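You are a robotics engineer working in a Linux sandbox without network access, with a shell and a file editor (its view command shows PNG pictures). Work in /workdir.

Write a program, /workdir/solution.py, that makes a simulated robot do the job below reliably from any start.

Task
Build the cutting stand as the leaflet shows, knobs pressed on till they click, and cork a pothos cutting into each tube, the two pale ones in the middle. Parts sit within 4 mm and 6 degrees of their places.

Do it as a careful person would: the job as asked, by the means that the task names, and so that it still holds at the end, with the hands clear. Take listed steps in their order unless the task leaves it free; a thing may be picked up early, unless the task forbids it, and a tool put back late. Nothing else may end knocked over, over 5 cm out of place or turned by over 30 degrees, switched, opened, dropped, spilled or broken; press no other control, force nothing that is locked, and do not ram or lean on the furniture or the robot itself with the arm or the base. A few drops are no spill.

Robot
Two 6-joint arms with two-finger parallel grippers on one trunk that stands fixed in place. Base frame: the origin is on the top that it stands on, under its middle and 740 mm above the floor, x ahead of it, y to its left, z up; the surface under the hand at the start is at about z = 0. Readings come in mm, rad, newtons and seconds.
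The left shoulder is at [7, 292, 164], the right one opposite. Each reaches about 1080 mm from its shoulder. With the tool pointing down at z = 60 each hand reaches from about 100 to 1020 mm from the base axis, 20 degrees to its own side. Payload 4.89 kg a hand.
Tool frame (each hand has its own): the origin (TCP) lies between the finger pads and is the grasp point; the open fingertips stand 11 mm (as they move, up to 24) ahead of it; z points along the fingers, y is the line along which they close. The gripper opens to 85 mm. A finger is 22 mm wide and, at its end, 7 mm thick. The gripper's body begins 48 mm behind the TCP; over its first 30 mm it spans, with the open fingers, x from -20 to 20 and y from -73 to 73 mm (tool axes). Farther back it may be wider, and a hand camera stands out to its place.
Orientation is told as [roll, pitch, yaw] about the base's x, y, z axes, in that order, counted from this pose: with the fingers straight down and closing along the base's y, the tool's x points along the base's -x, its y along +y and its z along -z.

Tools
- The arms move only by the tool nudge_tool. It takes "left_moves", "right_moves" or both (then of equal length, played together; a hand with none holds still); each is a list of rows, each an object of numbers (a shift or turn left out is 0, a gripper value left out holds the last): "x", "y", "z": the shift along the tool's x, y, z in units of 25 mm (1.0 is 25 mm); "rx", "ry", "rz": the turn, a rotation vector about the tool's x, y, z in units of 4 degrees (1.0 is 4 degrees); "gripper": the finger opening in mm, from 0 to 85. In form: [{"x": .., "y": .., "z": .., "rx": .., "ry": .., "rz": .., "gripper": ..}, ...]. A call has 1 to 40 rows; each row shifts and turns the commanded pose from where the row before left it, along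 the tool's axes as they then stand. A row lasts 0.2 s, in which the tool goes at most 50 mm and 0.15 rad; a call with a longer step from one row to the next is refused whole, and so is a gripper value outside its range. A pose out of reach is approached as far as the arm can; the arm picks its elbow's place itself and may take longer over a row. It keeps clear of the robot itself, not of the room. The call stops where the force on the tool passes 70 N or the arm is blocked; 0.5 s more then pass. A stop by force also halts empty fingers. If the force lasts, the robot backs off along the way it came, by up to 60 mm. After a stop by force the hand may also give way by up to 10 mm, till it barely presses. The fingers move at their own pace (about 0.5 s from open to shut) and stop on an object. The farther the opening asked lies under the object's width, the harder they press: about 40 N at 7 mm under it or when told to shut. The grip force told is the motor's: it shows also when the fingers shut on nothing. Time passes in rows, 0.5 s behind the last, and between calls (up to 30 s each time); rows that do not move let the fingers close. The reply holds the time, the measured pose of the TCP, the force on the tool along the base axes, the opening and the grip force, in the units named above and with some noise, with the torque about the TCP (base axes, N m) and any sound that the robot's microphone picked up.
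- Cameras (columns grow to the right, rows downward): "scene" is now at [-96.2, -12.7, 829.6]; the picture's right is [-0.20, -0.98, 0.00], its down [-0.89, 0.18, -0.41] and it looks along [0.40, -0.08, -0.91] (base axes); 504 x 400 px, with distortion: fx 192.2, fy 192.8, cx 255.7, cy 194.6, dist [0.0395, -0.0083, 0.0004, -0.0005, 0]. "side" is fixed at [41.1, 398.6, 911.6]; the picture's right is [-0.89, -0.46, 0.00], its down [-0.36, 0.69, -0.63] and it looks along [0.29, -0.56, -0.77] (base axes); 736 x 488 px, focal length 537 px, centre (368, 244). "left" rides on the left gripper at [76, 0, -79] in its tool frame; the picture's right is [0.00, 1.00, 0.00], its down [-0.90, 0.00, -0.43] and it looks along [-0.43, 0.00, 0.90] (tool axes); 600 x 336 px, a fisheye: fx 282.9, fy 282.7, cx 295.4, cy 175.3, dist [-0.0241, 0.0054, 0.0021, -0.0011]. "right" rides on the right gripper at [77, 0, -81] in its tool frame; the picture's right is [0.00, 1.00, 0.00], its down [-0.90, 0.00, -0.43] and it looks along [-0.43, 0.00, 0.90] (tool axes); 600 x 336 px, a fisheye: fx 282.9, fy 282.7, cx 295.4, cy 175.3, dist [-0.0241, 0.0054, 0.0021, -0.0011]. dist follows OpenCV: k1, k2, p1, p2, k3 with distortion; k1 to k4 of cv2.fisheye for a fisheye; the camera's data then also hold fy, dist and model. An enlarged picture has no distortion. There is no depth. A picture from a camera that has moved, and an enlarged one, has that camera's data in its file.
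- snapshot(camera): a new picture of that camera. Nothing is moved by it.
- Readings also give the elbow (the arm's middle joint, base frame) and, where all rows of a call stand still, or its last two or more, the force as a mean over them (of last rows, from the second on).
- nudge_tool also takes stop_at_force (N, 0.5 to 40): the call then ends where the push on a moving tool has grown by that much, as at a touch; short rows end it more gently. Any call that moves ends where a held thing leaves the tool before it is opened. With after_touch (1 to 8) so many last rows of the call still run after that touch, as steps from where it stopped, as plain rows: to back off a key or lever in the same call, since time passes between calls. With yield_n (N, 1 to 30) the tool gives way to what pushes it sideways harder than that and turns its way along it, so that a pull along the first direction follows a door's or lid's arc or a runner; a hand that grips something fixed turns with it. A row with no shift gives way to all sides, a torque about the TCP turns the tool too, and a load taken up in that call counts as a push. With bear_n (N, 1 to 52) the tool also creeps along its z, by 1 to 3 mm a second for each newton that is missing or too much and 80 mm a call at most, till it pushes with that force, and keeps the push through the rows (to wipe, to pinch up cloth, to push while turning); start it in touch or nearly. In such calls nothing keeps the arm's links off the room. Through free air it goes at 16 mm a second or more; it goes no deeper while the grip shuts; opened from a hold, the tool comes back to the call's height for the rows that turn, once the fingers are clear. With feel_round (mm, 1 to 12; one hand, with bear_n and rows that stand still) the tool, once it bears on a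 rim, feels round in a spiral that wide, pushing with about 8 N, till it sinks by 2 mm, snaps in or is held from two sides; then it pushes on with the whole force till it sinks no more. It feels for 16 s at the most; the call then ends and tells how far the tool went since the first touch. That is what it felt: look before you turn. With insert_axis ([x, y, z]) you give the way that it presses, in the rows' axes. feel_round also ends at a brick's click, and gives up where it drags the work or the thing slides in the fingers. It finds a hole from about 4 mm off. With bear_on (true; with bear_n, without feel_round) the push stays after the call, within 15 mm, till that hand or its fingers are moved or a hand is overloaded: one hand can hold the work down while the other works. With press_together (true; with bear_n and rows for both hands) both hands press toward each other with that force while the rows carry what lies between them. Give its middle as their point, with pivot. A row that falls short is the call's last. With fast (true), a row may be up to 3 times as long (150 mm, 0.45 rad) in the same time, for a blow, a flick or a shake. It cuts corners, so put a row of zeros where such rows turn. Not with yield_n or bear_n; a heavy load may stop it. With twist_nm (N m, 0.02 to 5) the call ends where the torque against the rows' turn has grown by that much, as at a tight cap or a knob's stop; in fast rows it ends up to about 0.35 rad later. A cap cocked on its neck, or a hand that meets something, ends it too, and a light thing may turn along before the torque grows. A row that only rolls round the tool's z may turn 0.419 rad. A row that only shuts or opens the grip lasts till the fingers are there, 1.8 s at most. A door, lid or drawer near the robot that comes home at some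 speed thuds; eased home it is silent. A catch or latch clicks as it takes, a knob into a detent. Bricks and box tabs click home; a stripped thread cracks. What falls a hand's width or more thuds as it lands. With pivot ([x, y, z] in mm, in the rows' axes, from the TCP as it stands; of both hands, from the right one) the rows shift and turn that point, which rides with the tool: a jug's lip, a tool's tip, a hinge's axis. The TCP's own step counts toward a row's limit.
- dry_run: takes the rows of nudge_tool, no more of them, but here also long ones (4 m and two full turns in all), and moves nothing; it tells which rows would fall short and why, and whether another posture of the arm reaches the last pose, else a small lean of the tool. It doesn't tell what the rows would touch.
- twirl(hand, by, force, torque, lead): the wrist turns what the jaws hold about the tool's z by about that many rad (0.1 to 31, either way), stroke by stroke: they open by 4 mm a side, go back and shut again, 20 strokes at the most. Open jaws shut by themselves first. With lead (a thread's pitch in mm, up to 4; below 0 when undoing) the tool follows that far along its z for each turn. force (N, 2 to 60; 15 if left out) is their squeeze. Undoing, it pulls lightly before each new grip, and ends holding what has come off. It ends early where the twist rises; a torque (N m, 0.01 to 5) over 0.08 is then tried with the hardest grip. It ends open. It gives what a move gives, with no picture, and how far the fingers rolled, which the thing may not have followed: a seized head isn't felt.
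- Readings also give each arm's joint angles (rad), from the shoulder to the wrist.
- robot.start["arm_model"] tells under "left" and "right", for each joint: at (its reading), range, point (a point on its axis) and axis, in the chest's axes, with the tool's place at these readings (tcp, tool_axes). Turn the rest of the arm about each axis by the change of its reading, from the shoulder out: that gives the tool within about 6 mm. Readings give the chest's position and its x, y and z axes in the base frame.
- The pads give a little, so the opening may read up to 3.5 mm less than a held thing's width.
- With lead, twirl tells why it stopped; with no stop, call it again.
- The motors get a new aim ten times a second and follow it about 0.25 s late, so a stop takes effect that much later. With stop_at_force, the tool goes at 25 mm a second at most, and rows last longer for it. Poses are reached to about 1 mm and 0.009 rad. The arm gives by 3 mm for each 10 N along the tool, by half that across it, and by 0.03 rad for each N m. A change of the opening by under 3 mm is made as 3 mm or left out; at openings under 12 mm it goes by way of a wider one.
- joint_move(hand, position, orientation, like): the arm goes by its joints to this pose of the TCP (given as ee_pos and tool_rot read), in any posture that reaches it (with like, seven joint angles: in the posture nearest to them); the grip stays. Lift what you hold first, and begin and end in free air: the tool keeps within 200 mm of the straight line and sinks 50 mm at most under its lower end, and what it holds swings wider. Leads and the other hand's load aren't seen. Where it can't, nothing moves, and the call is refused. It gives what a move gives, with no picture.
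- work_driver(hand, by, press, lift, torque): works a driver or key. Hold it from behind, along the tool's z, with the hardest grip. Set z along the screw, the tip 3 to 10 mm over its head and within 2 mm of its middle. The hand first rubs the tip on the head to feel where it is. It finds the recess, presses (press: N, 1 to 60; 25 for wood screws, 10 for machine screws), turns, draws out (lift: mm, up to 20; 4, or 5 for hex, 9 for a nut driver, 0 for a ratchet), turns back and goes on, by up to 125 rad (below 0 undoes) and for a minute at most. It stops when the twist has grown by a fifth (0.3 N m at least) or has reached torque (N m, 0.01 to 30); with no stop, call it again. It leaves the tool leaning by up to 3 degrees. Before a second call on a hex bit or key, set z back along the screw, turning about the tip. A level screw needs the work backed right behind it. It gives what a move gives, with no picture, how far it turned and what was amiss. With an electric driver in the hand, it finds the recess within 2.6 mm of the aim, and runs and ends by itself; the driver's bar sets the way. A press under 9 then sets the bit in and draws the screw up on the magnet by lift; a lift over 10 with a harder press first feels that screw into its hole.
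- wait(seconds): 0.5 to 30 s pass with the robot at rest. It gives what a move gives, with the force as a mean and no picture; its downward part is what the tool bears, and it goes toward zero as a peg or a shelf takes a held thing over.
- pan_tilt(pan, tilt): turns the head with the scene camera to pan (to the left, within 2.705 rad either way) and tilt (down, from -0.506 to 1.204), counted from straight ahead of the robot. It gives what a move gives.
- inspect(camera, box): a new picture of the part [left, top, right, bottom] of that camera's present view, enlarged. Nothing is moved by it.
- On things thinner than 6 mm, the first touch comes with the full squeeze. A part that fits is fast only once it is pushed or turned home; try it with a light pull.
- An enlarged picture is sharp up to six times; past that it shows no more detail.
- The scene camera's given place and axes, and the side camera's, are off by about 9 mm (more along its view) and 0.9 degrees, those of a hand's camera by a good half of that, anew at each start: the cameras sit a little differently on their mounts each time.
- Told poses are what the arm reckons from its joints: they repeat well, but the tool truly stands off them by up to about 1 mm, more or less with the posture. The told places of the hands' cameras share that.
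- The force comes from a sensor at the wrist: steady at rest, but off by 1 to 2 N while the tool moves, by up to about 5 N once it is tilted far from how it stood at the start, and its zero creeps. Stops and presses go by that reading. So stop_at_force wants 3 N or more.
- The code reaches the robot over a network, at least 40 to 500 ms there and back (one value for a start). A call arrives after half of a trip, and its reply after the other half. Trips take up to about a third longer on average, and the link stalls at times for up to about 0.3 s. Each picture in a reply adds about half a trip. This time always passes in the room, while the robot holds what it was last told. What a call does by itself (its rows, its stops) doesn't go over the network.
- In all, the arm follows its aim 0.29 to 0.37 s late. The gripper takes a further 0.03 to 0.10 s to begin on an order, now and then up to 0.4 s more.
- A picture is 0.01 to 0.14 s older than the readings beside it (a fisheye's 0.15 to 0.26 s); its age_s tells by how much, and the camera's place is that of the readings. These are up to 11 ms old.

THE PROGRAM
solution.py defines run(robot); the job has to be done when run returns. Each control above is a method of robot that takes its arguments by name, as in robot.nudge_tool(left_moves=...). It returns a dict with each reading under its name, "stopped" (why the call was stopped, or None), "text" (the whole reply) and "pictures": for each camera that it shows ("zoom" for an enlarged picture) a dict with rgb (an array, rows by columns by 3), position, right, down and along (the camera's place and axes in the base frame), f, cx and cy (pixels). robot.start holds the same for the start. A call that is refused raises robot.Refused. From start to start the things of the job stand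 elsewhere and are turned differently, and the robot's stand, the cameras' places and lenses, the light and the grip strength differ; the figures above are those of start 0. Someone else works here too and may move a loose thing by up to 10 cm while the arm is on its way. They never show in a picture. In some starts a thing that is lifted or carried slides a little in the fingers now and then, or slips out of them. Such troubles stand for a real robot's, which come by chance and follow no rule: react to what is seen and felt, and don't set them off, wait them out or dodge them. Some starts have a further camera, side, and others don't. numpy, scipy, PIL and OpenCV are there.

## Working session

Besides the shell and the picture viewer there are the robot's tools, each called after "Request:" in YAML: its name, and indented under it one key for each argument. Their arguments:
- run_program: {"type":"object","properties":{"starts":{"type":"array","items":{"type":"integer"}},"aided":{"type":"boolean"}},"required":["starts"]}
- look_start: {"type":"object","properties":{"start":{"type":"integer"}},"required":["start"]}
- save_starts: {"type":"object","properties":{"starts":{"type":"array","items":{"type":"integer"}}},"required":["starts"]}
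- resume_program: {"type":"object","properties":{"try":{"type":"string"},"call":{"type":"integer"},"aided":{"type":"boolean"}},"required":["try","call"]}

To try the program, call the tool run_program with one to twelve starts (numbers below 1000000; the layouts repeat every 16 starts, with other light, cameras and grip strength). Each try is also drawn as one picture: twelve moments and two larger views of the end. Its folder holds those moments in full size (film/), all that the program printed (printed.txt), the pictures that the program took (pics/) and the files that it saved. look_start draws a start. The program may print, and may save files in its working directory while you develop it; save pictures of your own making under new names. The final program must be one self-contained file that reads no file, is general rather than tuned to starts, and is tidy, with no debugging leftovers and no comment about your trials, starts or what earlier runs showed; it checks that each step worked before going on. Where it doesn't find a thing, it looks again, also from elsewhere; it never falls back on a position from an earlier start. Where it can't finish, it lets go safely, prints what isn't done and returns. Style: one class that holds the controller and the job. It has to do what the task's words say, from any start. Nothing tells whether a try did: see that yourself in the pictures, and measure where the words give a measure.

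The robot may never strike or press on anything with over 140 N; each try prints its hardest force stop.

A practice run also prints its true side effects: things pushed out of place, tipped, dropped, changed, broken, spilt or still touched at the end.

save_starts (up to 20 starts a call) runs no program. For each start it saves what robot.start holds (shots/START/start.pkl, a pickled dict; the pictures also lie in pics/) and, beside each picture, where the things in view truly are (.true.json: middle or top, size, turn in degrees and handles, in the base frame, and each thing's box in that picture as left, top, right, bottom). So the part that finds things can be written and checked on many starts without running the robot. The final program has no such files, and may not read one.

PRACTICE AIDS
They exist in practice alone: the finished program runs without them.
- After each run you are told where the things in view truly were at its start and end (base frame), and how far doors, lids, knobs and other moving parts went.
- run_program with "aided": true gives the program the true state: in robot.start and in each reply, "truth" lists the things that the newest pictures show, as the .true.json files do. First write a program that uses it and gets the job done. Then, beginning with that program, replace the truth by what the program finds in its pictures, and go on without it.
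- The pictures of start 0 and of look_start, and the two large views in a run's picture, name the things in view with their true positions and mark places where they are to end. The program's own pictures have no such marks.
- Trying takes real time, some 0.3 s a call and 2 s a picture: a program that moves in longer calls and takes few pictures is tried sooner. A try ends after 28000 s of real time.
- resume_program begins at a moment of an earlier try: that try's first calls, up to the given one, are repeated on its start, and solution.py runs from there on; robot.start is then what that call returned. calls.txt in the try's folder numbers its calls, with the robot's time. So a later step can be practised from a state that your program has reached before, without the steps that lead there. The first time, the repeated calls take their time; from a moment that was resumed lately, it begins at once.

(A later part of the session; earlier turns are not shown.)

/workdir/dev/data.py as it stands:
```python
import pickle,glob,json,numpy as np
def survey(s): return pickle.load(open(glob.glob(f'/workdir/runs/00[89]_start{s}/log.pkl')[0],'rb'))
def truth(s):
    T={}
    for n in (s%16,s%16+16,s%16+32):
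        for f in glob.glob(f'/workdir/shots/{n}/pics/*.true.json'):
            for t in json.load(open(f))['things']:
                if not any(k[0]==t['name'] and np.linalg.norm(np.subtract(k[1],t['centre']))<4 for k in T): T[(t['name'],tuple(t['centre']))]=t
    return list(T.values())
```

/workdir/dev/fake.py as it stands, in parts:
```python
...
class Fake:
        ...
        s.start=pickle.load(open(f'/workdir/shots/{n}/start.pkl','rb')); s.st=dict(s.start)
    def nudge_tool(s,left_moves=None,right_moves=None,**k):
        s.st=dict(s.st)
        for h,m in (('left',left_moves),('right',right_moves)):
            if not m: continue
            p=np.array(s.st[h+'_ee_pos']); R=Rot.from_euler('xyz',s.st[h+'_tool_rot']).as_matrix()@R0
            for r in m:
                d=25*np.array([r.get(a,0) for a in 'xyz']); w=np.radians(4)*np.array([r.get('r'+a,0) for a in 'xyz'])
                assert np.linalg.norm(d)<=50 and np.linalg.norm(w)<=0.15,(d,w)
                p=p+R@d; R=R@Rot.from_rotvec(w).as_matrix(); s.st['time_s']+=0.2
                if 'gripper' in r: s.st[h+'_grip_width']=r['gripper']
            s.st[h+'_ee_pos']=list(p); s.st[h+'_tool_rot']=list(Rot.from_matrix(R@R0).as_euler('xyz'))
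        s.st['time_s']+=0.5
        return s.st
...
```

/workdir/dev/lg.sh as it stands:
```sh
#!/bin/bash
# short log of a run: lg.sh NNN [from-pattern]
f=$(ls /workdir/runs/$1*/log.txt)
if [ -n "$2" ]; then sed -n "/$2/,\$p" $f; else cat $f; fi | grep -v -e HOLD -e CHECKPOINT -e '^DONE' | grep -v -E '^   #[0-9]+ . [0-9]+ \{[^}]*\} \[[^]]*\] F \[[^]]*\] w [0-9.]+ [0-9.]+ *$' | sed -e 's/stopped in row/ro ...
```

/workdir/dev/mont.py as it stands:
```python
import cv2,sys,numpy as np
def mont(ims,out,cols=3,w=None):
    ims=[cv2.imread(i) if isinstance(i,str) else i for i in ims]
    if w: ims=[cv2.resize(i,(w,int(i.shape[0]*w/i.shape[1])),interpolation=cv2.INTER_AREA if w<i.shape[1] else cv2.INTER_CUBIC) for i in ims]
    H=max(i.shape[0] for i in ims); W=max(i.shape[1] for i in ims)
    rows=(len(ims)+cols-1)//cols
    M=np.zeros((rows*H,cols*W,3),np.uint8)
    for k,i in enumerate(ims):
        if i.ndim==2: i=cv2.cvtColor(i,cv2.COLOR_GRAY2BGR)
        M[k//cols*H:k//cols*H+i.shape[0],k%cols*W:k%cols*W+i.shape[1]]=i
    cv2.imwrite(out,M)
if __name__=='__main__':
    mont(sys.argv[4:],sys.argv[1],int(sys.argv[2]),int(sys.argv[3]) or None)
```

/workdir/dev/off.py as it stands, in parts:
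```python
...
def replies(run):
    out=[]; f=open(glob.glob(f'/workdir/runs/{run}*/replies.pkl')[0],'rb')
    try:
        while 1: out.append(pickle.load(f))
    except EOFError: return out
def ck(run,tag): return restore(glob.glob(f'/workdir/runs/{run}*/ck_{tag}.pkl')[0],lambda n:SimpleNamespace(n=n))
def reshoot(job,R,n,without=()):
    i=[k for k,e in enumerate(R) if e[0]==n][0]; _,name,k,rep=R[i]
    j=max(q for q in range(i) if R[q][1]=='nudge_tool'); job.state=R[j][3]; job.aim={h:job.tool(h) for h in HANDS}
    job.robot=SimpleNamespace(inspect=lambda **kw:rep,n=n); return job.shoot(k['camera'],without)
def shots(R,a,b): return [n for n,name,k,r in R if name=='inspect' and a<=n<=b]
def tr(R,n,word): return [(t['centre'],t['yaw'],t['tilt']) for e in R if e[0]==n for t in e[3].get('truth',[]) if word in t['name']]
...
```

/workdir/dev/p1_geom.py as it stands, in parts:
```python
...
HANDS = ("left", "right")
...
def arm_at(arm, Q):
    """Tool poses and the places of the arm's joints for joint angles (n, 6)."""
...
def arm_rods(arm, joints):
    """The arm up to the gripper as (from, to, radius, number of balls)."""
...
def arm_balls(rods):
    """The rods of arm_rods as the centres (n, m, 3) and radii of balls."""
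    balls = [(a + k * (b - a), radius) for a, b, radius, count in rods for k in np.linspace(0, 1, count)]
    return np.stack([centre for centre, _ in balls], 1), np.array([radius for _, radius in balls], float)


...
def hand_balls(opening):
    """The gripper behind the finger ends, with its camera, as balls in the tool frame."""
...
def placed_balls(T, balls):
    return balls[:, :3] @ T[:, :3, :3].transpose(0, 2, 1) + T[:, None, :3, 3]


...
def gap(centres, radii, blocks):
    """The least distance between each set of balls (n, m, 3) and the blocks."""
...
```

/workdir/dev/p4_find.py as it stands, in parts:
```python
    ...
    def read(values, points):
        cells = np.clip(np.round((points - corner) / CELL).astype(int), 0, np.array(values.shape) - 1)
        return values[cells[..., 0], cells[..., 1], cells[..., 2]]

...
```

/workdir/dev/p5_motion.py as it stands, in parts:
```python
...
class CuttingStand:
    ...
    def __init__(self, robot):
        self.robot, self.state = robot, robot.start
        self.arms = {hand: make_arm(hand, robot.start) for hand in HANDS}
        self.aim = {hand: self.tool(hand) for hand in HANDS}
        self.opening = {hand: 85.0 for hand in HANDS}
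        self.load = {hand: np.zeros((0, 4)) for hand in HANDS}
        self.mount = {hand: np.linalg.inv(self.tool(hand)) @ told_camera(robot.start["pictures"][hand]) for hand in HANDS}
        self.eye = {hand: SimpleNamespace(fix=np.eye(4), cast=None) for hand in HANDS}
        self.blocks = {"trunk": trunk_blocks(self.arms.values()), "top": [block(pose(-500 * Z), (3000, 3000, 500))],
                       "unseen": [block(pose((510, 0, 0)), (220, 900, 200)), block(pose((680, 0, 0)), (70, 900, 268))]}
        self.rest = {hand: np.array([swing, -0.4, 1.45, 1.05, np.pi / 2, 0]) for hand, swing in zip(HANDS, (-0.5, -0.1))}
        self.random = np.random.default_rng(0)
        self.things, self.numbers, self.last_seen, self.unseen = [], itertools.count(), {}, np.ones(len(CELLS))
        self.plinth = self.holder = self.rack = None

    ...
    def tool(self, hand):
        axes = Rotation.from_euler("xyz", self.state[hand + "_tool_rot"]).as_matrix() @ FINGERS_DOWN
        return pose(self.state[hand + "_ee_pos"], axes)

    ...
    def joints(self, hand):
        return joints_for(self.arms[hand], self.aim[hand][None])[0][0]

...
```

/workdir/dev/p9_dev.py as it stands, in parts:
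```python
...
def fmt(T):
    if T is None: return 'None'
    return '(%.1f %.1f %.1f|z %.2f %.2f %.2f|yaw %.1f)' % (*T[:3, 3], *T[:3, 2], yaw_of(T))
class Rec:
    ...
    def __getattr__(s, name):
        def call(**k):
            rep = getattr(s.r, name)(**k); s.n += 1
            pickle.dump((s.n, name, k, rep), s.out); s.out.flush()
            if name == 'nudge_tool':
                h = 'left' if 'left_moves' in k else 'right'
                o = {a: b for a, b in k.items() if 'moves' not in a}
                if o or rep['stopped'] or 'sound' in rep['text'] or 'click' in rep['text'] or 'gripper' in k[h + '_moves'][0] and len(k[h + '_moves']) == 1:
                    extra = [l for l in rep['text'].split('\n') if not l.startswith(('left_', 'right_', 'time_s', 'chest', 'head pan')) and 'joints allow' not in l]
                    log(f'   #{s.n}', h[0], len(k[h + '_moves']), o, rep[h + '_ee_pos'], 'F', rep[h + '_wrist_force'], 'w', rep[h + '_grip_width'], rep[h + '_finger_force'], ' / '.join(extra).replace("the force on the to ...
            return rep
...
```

View /workdir/v/a.png

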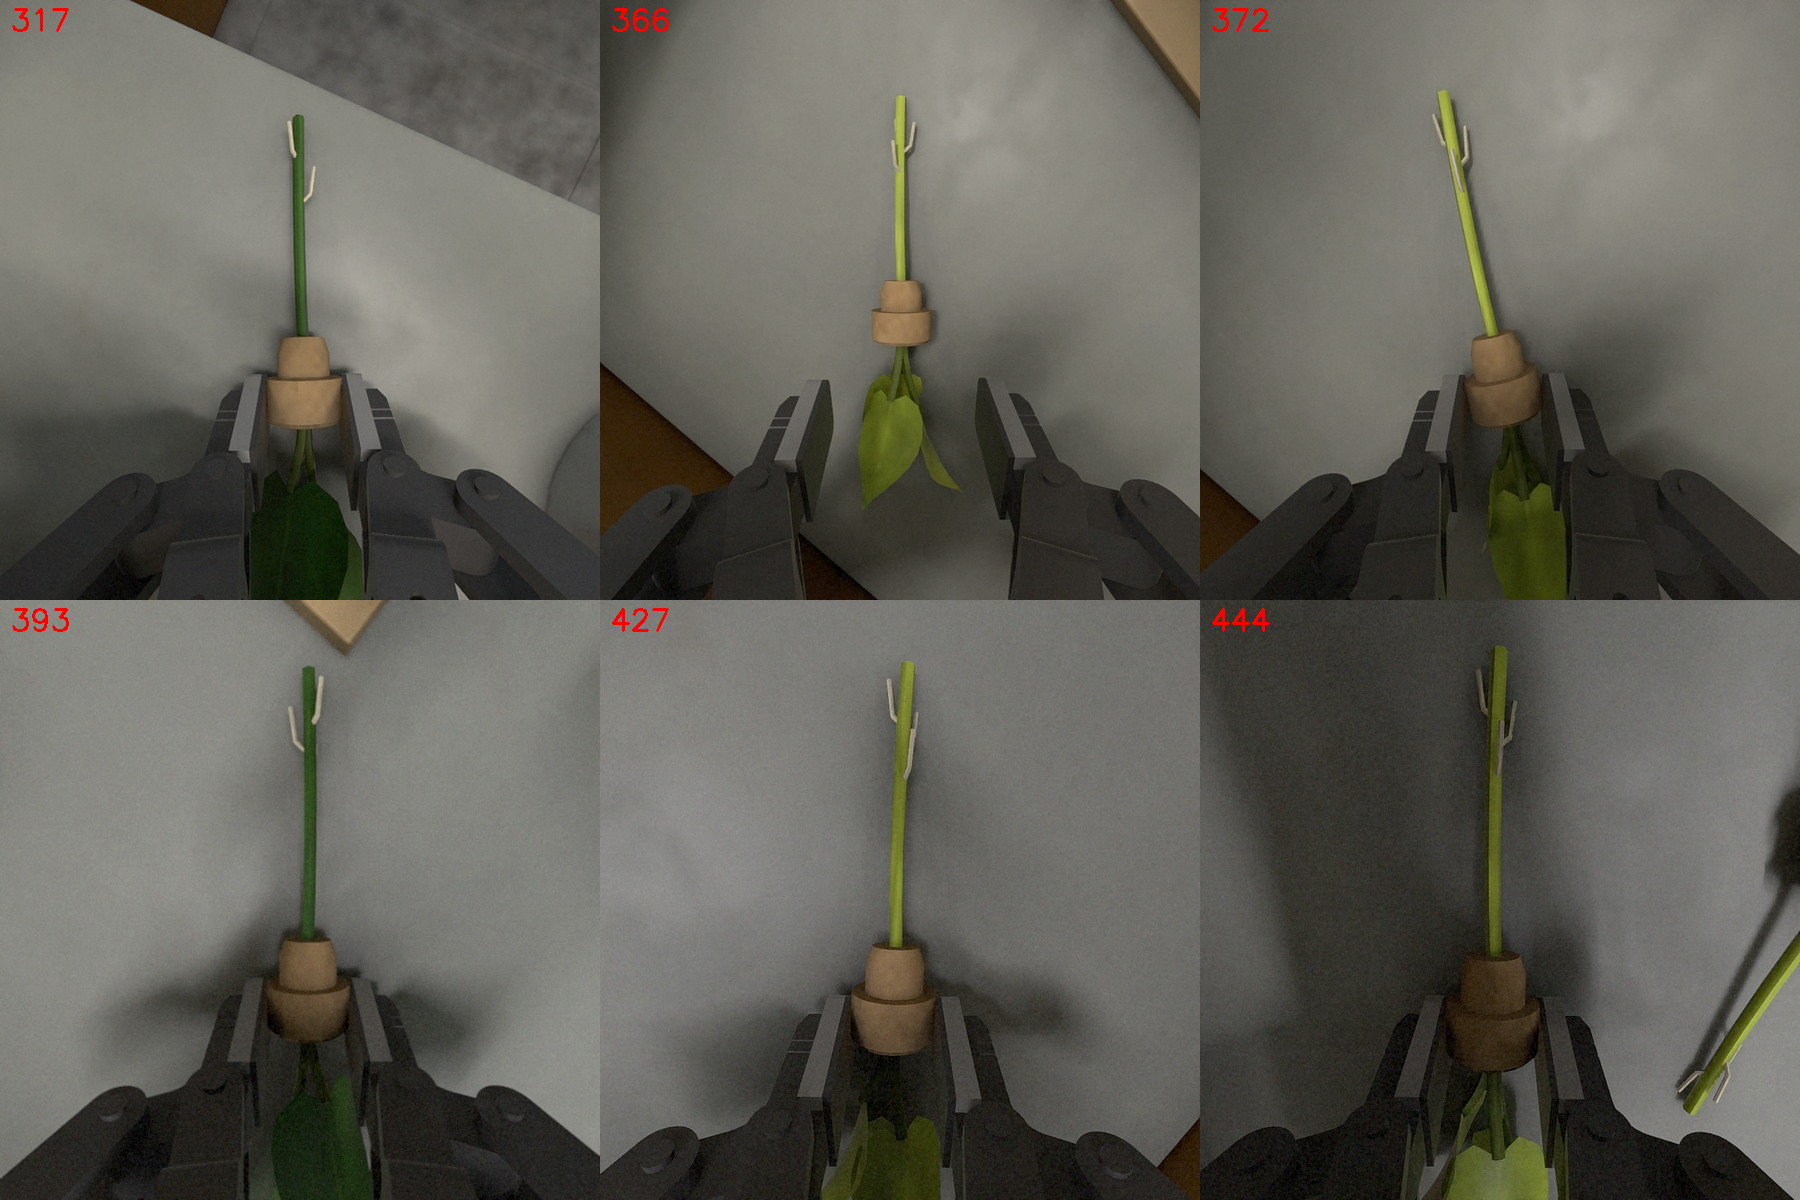

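```bash
cd /workdir; cat > /tmp/a.py <<'E'
exec(open('/workdir/dev/off.py').read())
def pic(R,n):
    r=[e for e in R if e[0]==n][0][3]; im=r['pictures']['zoom']['rgb'][...,::-1].copy()
    im=(255*(im/255.)**0.7).astype('u1'); cv2.putText(im,str(n),(10,30),0,1,(0,0,255),2); return cv2.resize(im,(450,450),interpolation=cv2.INTER_AREA)
R5=replies('023_start5')
s=shots(R5,500,548); print(s)
ims=[pic(R5,n) for n in s[:12]]
while len(ims)<12: ims.append(ims[0]*0)
cv2.imwrite('v/a.png',np.vstack([np.hstack(ims[i:i+4]) for i in (0,4,8)]))
for n in s: print(n,tr(R5,n,'pale'))
E
python3 /tmp/a.py
```

```text
[501, 507, 511, 513, 515, 518, 521, 523, 525, 527, 530, 532, 535, 538, 542, 544, 546, 548]
501 [([273.0, -246.0, 114.0], -118.0, 47), ([361.0, 2.0, 154.0], -45.0, 0)]
507 [([273.0, -246.0, 114.0], -116.0, 48), ([361.0, 2.0, 154.0], -45.0, 0)]
511 [([362.0, 63.0, 255.0], -99.0, 29), ([361.0, 2.0, 154.0], -45.0, 0)]
513 [([362.0, 63.0, 255.0], -99.0, 29), ([361.0, 2.0, 154.0], -45.0, 0)]
515 [([362.0, 63.0, 255.0], -99.0, 29), ([361.0, 2.0, 154.0], -45.0, 0)]
518 [([362.0, 63.0, 256.0], -99.0, 29), ([361.0, 2.0, 154.0], -45.0, 0)]
521 [([366.0, 63.0, 171.0], -98.0, 38), ([361.0, 2.0, 154.0], -45.0, 0)]
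523 [([365.0, 63.0, 264.0], -98.0, 38), ([361.0, 2.0, 154.0], -45.0, 0)]
525 [([365.0, 63.0, 264.0], -98.0, 38), ([361.0, 2.0, 154.0], -45.0, 0)]
527 [([365.0, 63.0, 264.0], -98.0, 38), ([361.0, 2.0, 154.0], -45.0, 0)]
530 [([365.0, 428.0, 480.0], -52.0, 33), ([361.0, 2.0, 154.0], -45.0, 0)]
532 [([365.0, 428.0, 480.0], -52.0, 33), ([361.0, 2.0, 154.0], -45.0, 0)]
535 [([365.0, 61.0, 264.0], -98.0, 38), ([361.0, 2.0, 154.0], -45.0, 0)]
538 [([365.0, 61.0, 167.0], -98.0, 42), ([361.0, 2.0, 154.0], -45.0, 0)]
542 [([181.0, 9.0, 10.0], -178.0, 84), ([361.0, 2.0, 154.0], -45.0, 0)]
544 [([181.0, 9.0, 10.0], -178.0, 84), ([361.0, 2.0, 154.0], -45.0, 0)]
546 [([181.0, 9.0, 10.0], -178.0, 84), ([361.0, 2.0, 154.0], -45.0, 0)]
548 [([181.0, 9.0, 10.0], -178.0, 84), ([361.0, 2.0, 154.0], -45.0, 0)]
```

View /workdir/v/a.png

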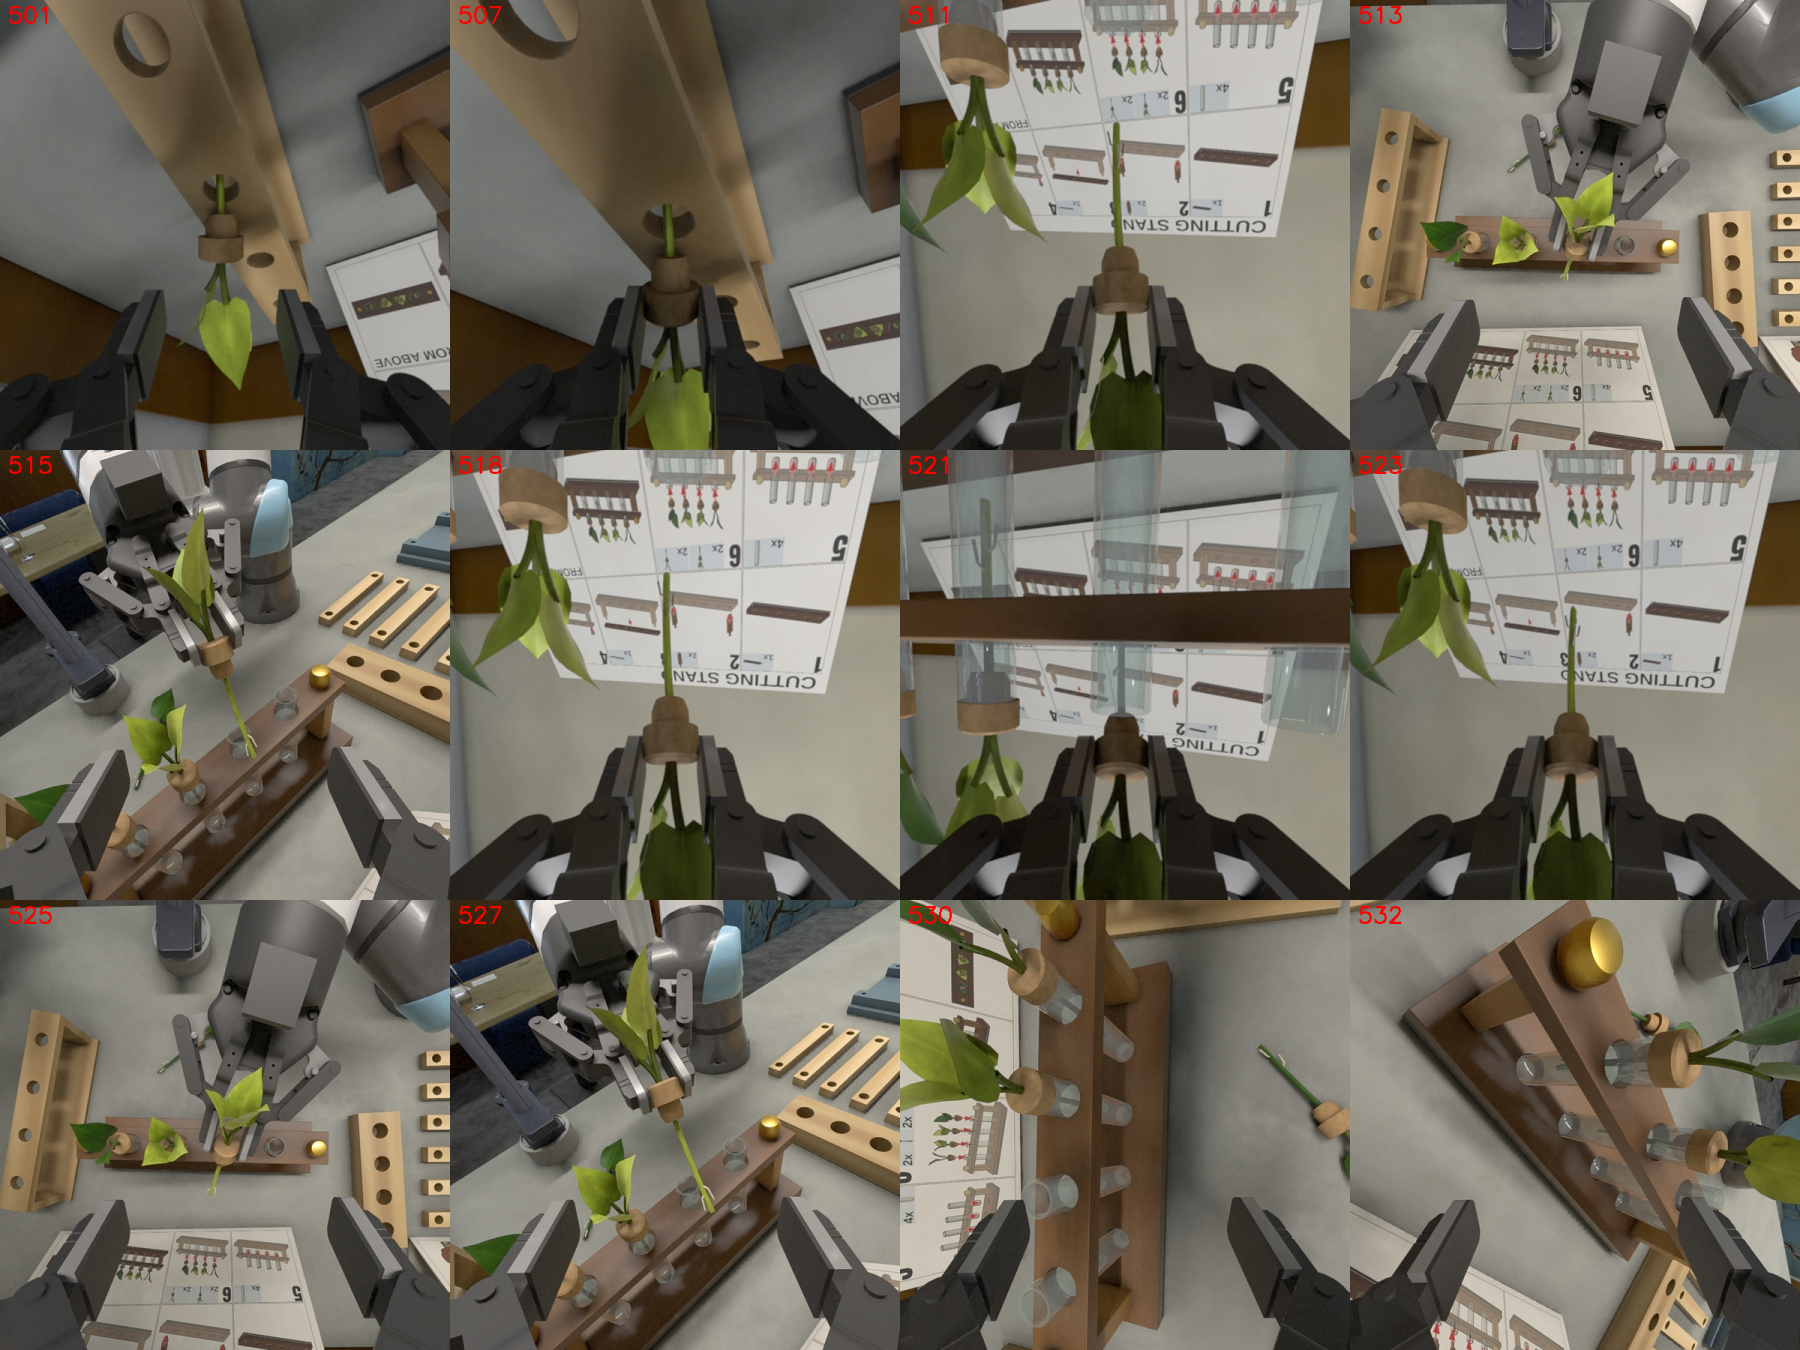

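```bash
cd /workdir; cat > dev/hist.py <<'E'
# usage: hist.py RUN word  -> changes of true poses of things whose name has the word
import sys,glob,pickle,numpy as np
f=open(glob.glob(f'/workdir/runs/{sys.argv[1]}*/replies.pkl')[0],'rb'); seen=[]
lo=int(sys.argv[3]) if len(sys.argv)>3 else 0; hi=int(sys.argv[4]) if len(sys.argv)>4 else 1e9
try:
    while 1:
        n,name,k,r=pickle.load(f)
        for t in r.get('truth',[]):
            if sys.argv[2] in t['name']:
                v=np.array([*t['centre'],t['tilt']])
                if not any(a==t['name'] and np.abs(b-v).max()<2.5 for a,b in seen):
                    seen.append((t['name'],v))
                    if lo<=n<=hi: print(n,t['name'],[int(x) for x in t['centre']],'yaw',int(t['yaw']),'tilt',t['tilt'])
except EOFError: pass
E
python3 dev/hist.py 023_start5 pale 0 500; W=200 dev/lg.sh 023_start5 | sed -n '1,/STEP 0/p'
```

```text
1 pale pothos cutting [247, -229, 101] yaw 168 tilt 0
1 pale pothos cutting [430, -387, 12] yaw -166 tilt 84
124 pale pothos cutting [245, -230, 93] yaw 168 tilt 3
125 pale pothos cutting [249, -230, 109] yaw 169 tilt 28
354 pale pothos cutting [429, -388, 72] yaw -165 tilt 84
355 pale pothos cutting [355, -413, 62] yaw -135 tilt 83
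356 pale pothos cutting [356, -413, 17] yaw -135 tilt 83
357 pale pothos cutting [348, -419, 9] yaw -133 tilt 83
371 pale pothos cutting [347, -422, 12] yaw -127 tilt 84
373 pale pothos cutting [330, -406, 12] yaw -124 tilt 84
396 pale pothos cutting [330, -406, 72] yaw -124 tilt 84
397 pale pothos cutting [450, -384, 62] yaw -91 tilt 83
398 pale pothos cutting [449, -384, 17] yaw -91 tilt 83
399 pale pothos cutting [448, -394, 9] yaw -89 tilt 83
415 pale pothos cutting [448, -393, 69] yaw -89 tilt 83
416 pale pothos cutting [360, 3, 254] yaw -44 tilt 1
425 pale pothos cutting [361, 1, 246] yaw -44 tilt 1
426 pale pothos cutting [361, 2, 154] yaw -45 tilt 0
439 pale pothos cutting [252, -234, 104] yaw -150 tilt 28
445 pale pothos cutting [253, -234, 107] yaw -155 tilt 27
483 pale pothos cutting [257, -216, 109] yaw -148 tilt 11
484 pale pothos cutting [273, -246, 114] yaw -118 tilt 47
  discover upright [(0.91, '(462.7 17.6 9.0|z 0.11 -0.99 0.00|yaw -83.6)'), (0.87, '(447.4 79.3 9.0|z 0.21 0.98 0.00|yaw 78.0)')]
  discover knob [(0.77, '(34.9 122.5 0.0|z 0.00 0.00 1.00|yaw 0.0)'), (0.75, '(197.7 250.2 12.0|z -0.60 0.80 0.00|yaw 126.8)')]
  discover cutting [(0.95, '(435.5 -386.4 12.4|z 0.24 -0.97 0.09|yaw 13.1)'), (0.91, '(173.0 16.5 14.0|z -0.60 0.80 0.10|yaw 35.3)'), (0.67, '(4.6 -148.8 13.0|z 0.90 0.41 0.10|yaw -60.0)'), (0.48, '(2
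  examine cutting 14 (5.1 -149.1 12.9|z 0.91 0.41 0.09|yaw -155.4) 0.86 [0.6 0.5]
  search cutting [ -81. -514.   18.]
  discover cutting []
  search cutting [594. 478.  18.]
  discover cutting []
  search cutting [-92. 442.  18.]
  discover cutting []
  search cutting [ -86. -393.   18.]
  discover cutting []
  search cutting [709. -91.  18.]
  discover cutting []
  search cutting [709.  56.  18.]
  discover cutting []
  search cutting [ 446. -467.   18.]
  discover cutting [(0.42, '(407.7 -294.3 46.8|z -0.27 0.82 0.50|yaw 14.2)')]
  search cutting [  40. -107.   18.]
  discover cutting []
  * holder 0  (286.6 -238.6 0.0|z 0.00 0.00 1.00|yaw 168.5) 
  * rack 1  (423.0 334.9 0.0|z 0.00 0.00 1.00|yaw 2.4) 
  * plinth 6  (358.6 37.2 0.0|z 0.00 0.00 1.00|yaw 87.7) 
  * rail 7  (251.5 51.4 0.0|z 0.00 0.00 1.00|yaw 93.8) 
  * upright 8  (462.7 17.6 9.0|z 0.11 -0.99 0.00|yaw -83.6) 
  * upright 9  (447.4 79.3 9.0|z 0.21 0.98 0.00|yaw 78.0) 
  * knob 10  (34.9 122.5 0.0|z 0.00 0.00 1.00|yaw 0.0) 
  * knob 11  (197.7 250.2 12.0|z -0.60 0.80 0.00|yaw 126.8) 
  * cutting 12 pale (435.5 -386.4 12.4|z 0.24 -0.97 0.09|yaw 103.7) 
  * cutting 13 dark (173.0 16.5 14.0|z -0.60 0.80 0.10|yaw -53.1) 
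  * cutting 14 dark (5.1 -149.1 12.9|z 0.91 0.41 0.09|yaw -155.5) 
STEP 0 upright None
```

```bash
cd /workdir; head -5 runs/023_start5/calls.txt; grep -c inspect runs/023_start5/calls.txt; grep CHECKPOINT runs/023_start5/log.txt; grep CHECKPOINT runs/023_start4/log.txt; ls -la --time-style=full-iso runs/023_start5/ck_* | awk '{print $7,$9}' | sort; cat > /tmp/a.py <<'E'
exec(open('/workdir/dev/off.py').read())
R=replies('023_start5')
rows=sum(len(k.get('left_moves') or k.get('right_moves')) for n,name,k,r in R if name=='nudge_tool'); calls=sum(name=='nudge_tool' for n,name,k,r in R)
print(rows,calls,rows*0.2+calls*0.5)
E
python3 /tmp/a.py; du -sh runs; df -h /workdir | tail -1
```

```text
1 2.6 s nudge_tool
2 5.8 s nudge_tool
3 6.0 s inspect
4 8.7 s nudge_tool
5 9.0 s inspect
222
CHECKPOINT stock call 104 t 324.4
CHECKPOINT clear call 104 t 324.4
CHECKPOINT s0 call 127 t 381.4
CHECKPOINT s1 call 151 t 439.0
CHECKPOINT s2 call 172 t 484.3
CHECKPOINT s3 call 195 t 533.4
CHECKPOINT s4 call 222 t 586.5
CHECKPOINT s5 call 242 t 627.7
CHECKPOINT s6 call 262 t 674.0
CHECKPOINT s7 call 282 t 717.9
CHECKPOINT s8 call 302 t 762.3
CHECKPOINT s9 call 339 t 865.8
CHECKPOINT s10 call 433 t 1126.2
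CHECKPOINT s11 call 544 t 1443.4
CHECKPOINT s12 call 629 t 1680.3
CHECKPOINT stock call 53 t 136.7
CHECKPOINT clear call 77 t 190.0
CHECKPOINT s0 call 111 t 306.7
CHECKPOINT s1 call 153 t 412.9
CHECKPOINT s2 call 192 t 490.5
CHECKPOINT s3 call 218 t 556.2
CHECKPOINT s4 call 282 t 727.8
CHECKPOINT s5 call 302 t 770.2
CHECKPOINT s6 call 322 t 806.5
CHECKPOINT s7 call 342 t 845.1
CHECKPOINT s8 call 362 t 880.4
CHECKPOINT s9 call 412 t 996.3
CHECKPOINT s10 call 463 t 1106.3
CHECKPOINT s11 call 565 t 1364.3
CHECKPOINT s12 call 784 t 1868.4
21:36:16.965260424 runs/023_start5/ck_stock.pkl
21:36:16.973485296 runs/023_start5/ck_clear.pkl
21:37:05.910385138 runs/023_start5/ck_s0.pkl
21:38:00.516751886 runs/023_start5/ck_s1.pkl
21:38:42.384753887 runs/023_start5/ck_s2.pkl
21:39:29.700756149 runs/023_start5/ck_s3.pkl
21:40:23.424758718 runs/023_start5/ck_s4.pkl
21:41:11.557315890 runs/023_start5/ck_s5.pkl
21:41:55.276763109 runs/023_start5/ck_s6.pkl
21:42:40.868041123 runs/023_start5/ck_s7.pkl
21:43:25.581928561 runs/023_start5/ck_s8.pkl
21:45:20.590430027 runs/023_start5/ck_s9.pkl
21:50:15.552787025 runs/023_start5/ck_s10.pkl
21:55:33.084802205 runs/023_start5/ck_s11.pkl
21:59:08.360158968 runs/023_start5/ck_s12.pkl
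4391 408 1082.2
2.1G	runs
/dev/vda        252G  3.6G   78G   5% /
```

```bash
cd /workdir; cat >> dev/off.py <<'E'
def pic(R,n,size=450):
    r=[e for e in R if e[0]==n][0][3]; im=r['pictures']['zoom']['rgb'][...,::-1].copy()
    im=(255*(im/255.)**0.7).astype('u1'); cv2.putText(im,str(n),(10,30),0,1,(0,0,255),2); return cv2.resize(im,(size,size),interpolation=cv2.INTER_AREA)
def grid(ims,cols=4,out='/workdir/v/a.png'):
    ims=list(ims)
    while len(ims)%cols: ims.append(ims[0]*0)
    cv2.imwrite(out,np.vstack([np.hstack(ims[i:i+cols]) for i in range(0,len(ims),cols)]))
E
cat > dev/pics.py <<'E'
exec(open('/workdir/dev/off.py').read())
R=replies(sys.argv[1]); s=[]
for a in sys.argv[2:]:
    lo,hi=(a.split('-')*2)[:2] if '-' in a else (a,a); s+=shots(R,int(lo),int(hi))
print(s); s=s[:12]
grid([pic(R,n,400 if len(s)>6 else 500) for n in s],4 if len(s)>6 else 3)
E
python3 dev/pics.py 023_start4 484-490 611-640; python3 dev/hist.py 023_start4 dark 600 660
```

```text
[485, 487, 489, 611, 613, 615, 618, 621, 623, 625, 627, 630, 632, 635, 638, 640]
608 dark pothos cutting [420, -414, 74] yaw 49 tilt 84
610 dark pothos cutting [352, 149, 261] yaw -80 tilt 2
619 dark pothos cutting [350, 150, 251] yaw -80 tilt 1
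620 dark pothos cutting [350, 150, 225] yaw -80 tilt 1
628 dark pothos cutting [342, -314, 488] yaw 109 tilt 74
636 dark pothos cutting [352, 151, 250] yaw -81 tilt 4
637 dark pothos cutting [352, 151, 225] yaw -81 tilt 4
645 dark pothos cutting [344, -314, 489] yaw 103 tilt 78
651 dark pothos cutting [362, -412, 61] yaw 49 tilt 84
652 dark pothos cutting [362, -412, 16] yaw 49 tilt 84
```

View /workdir/v/a.png

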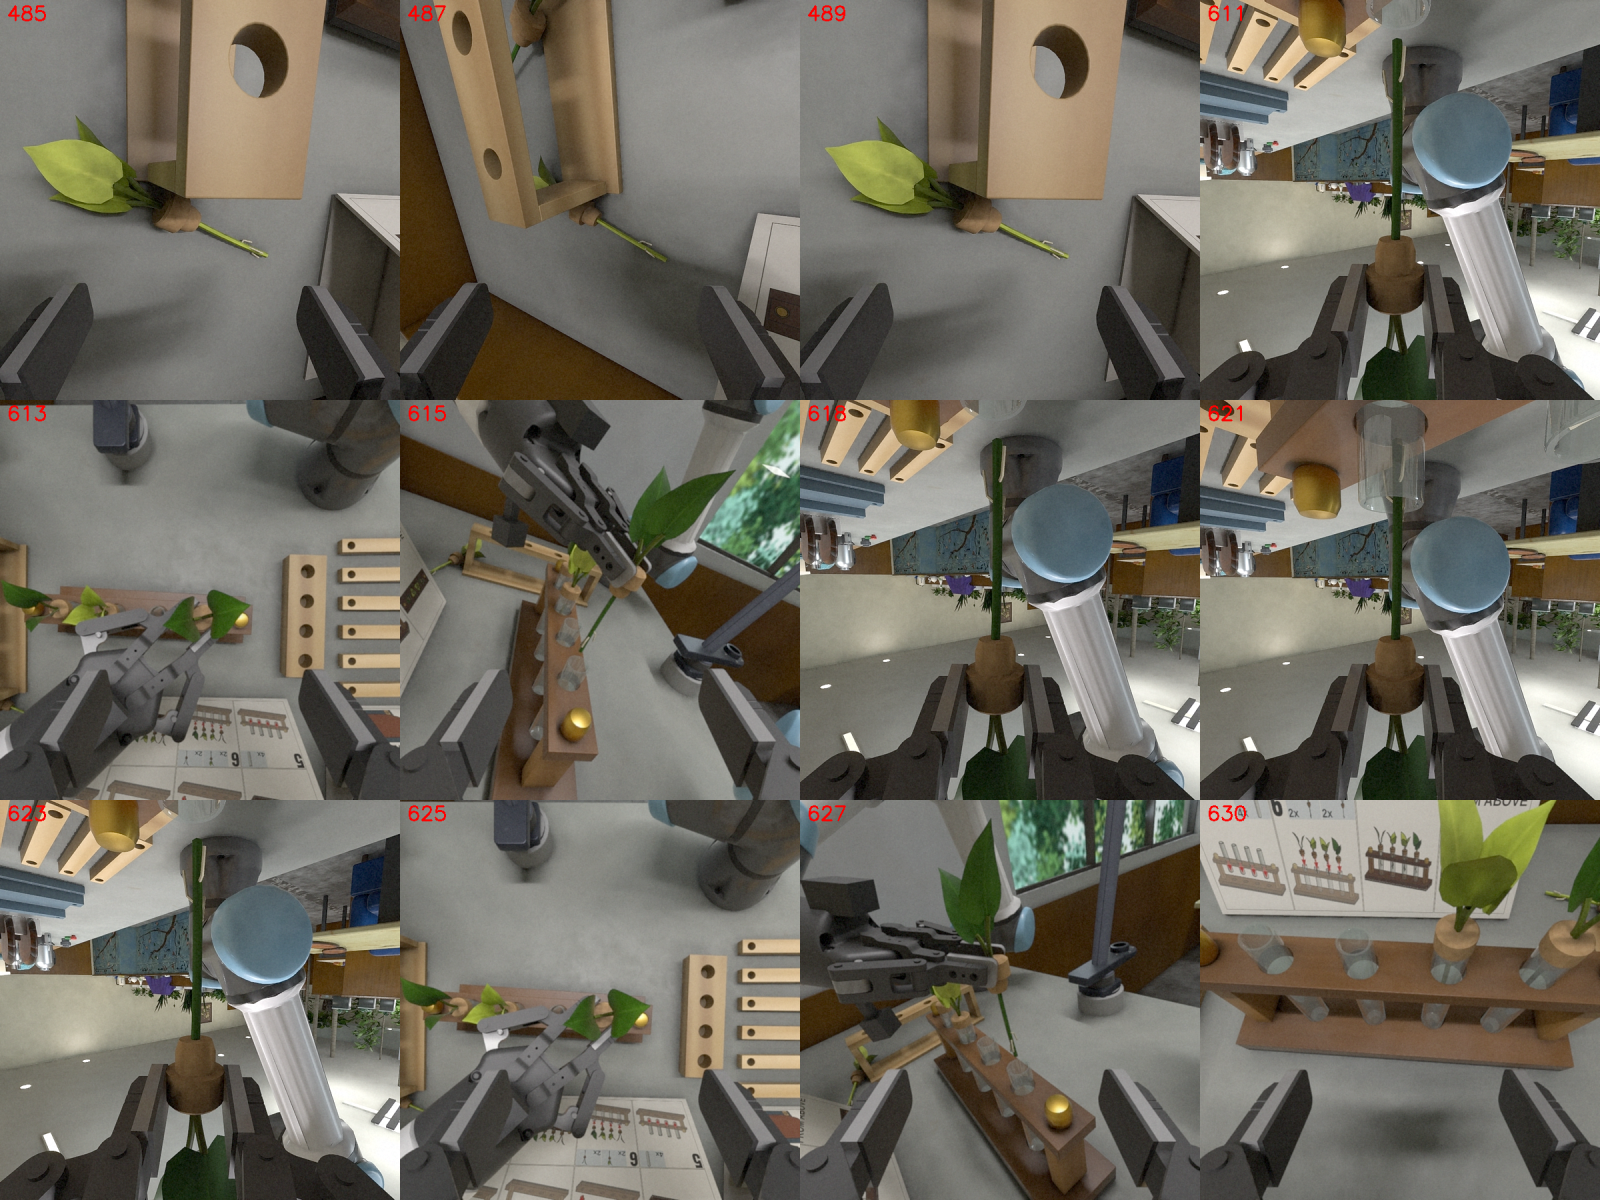

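```bash
cd /workdir; cat > /tmp/a.py <<'E'
exec(open('/workdir/dev/off.py').read())
R=replies('023_start4'); job=ck('023_start4','s11')
for n,name,k,r in R:
    if n in (617,619,620,622,636,637): print(n,r['right_ee_pos'],r['right_wrist_force'],r['right_torque'],r['right_tool_rot'],r['right_joint angles'],r['stopped'])
job.state=[e for e in R if e[0]==620][0][3]; job.aim={h:job.tool(h) for h in HANDS}
T=job.tool('right'); print(fmt(T))
balls=hand_balls(24); Q=job.joints('right')[None]
c,rad=arm_balls(arm_rods(job.arms['right'],arm_at(job.arms['right'],Q)[1]))
for name,b in job.blocks.items():
    if not b: continue
    g=[gap(placed_balls(T[None],balls[i:i+1]),balls[i:i+1,3],b)[0] for i in range(len(balls))]
    h=[gap(c[:,i:i+1],rad[i:i+1],b)[0] for i in range(len(rad))]
    if min(g)<70 or min(h[12:])<70: print(name,round(min(g)),balls[np.argmin(g)].round(),round(min(h[12:])),12+np.argmin(h[12:]),c[0,12+np.argmin(h[12:])].round())
print([fmt(b[0]) for b in job.blocks['leaflet']])
print([t for t in truth(4) if 'leaflet' in t['name']])
E
python3 /tmp/a.py
```

```text
617 [362.2, 137.6, 271.2] [-0.4, 1.3, -0.2] [-0.01, -0.01, 0.16] [0.035, -1.286, 2.263] [0.473, 0.354, 0.0, 1.63, 1.271, 0.382, -2.313] None
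619 [361.4, 137.5, 260.7] [-0.4, 0.2, 0.2] [0.0, -0.04, 0.07] [0.035, -1.286, 2.263] [0.473, 0.363, 0.0, 1.648, 1.297, 0.38, -2.313] None
620 [361.2, 137.4, 235.0] [-1.2, 1.5, -0.3] [-0.01, -0.02, 0.1] [0.038, -1.285, 2.262] [0.475, 0.391, 0.0, 1.681, 1.361, 0.382, -2.307] stopped in row 7 (right hand): the force on the tool changed by as much as was asked; the commanded pose now lies on the row's line, as far along as the tool got
622 [361.4, 137.4, 270.1] [-1.2, 0.5, -1.0] [0.1, 0.02, 0.0] [0.033, -1.284, 2.265] [0.473, 0.354, 0.0, 1.635, 1.278, 0.382, -2.309] None
636 [363.4, 138.4, 260.1] [-1.4, 1.3, -0.3] [0.0, -0.05, 0.07] [0.021, -1.29, 2.276] [0.473, 0.368, 0.0, 1.646, 1.299, 0.375, -2.316] None
637 [363.5, 138.5, 234.8] [-0.7, 0.9, -0.8] [0.08, 0.03, 0.1] [0.024, -1.288, 2.271] [0.473, 0.394, 0.0, 1.677, 1.361, 0.377, -2.311] stopped in row 7 (right hand): the force on the tool changed by as much as was asked; the commanded pose now lies on the row's line, as far along as the tool got
(361.2 137.4 235.0|z -0.64 0.71 -0.28|yaw -50.4)
cutting 11 9 [  0.  62. -76.  10.] 1000 12 [ 136. -213.  557.]
['(588.5 109.8 132.5|z 0.50 -0.01 0.87|yaw -0.9)', '(685.0 108.2 132.0|z 0.00 0.00 1.00|yaw -0.9)', '(610.0 109.4 0.0|z 0.00 0.00 1.00|yaw -0.9)']
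[]
```

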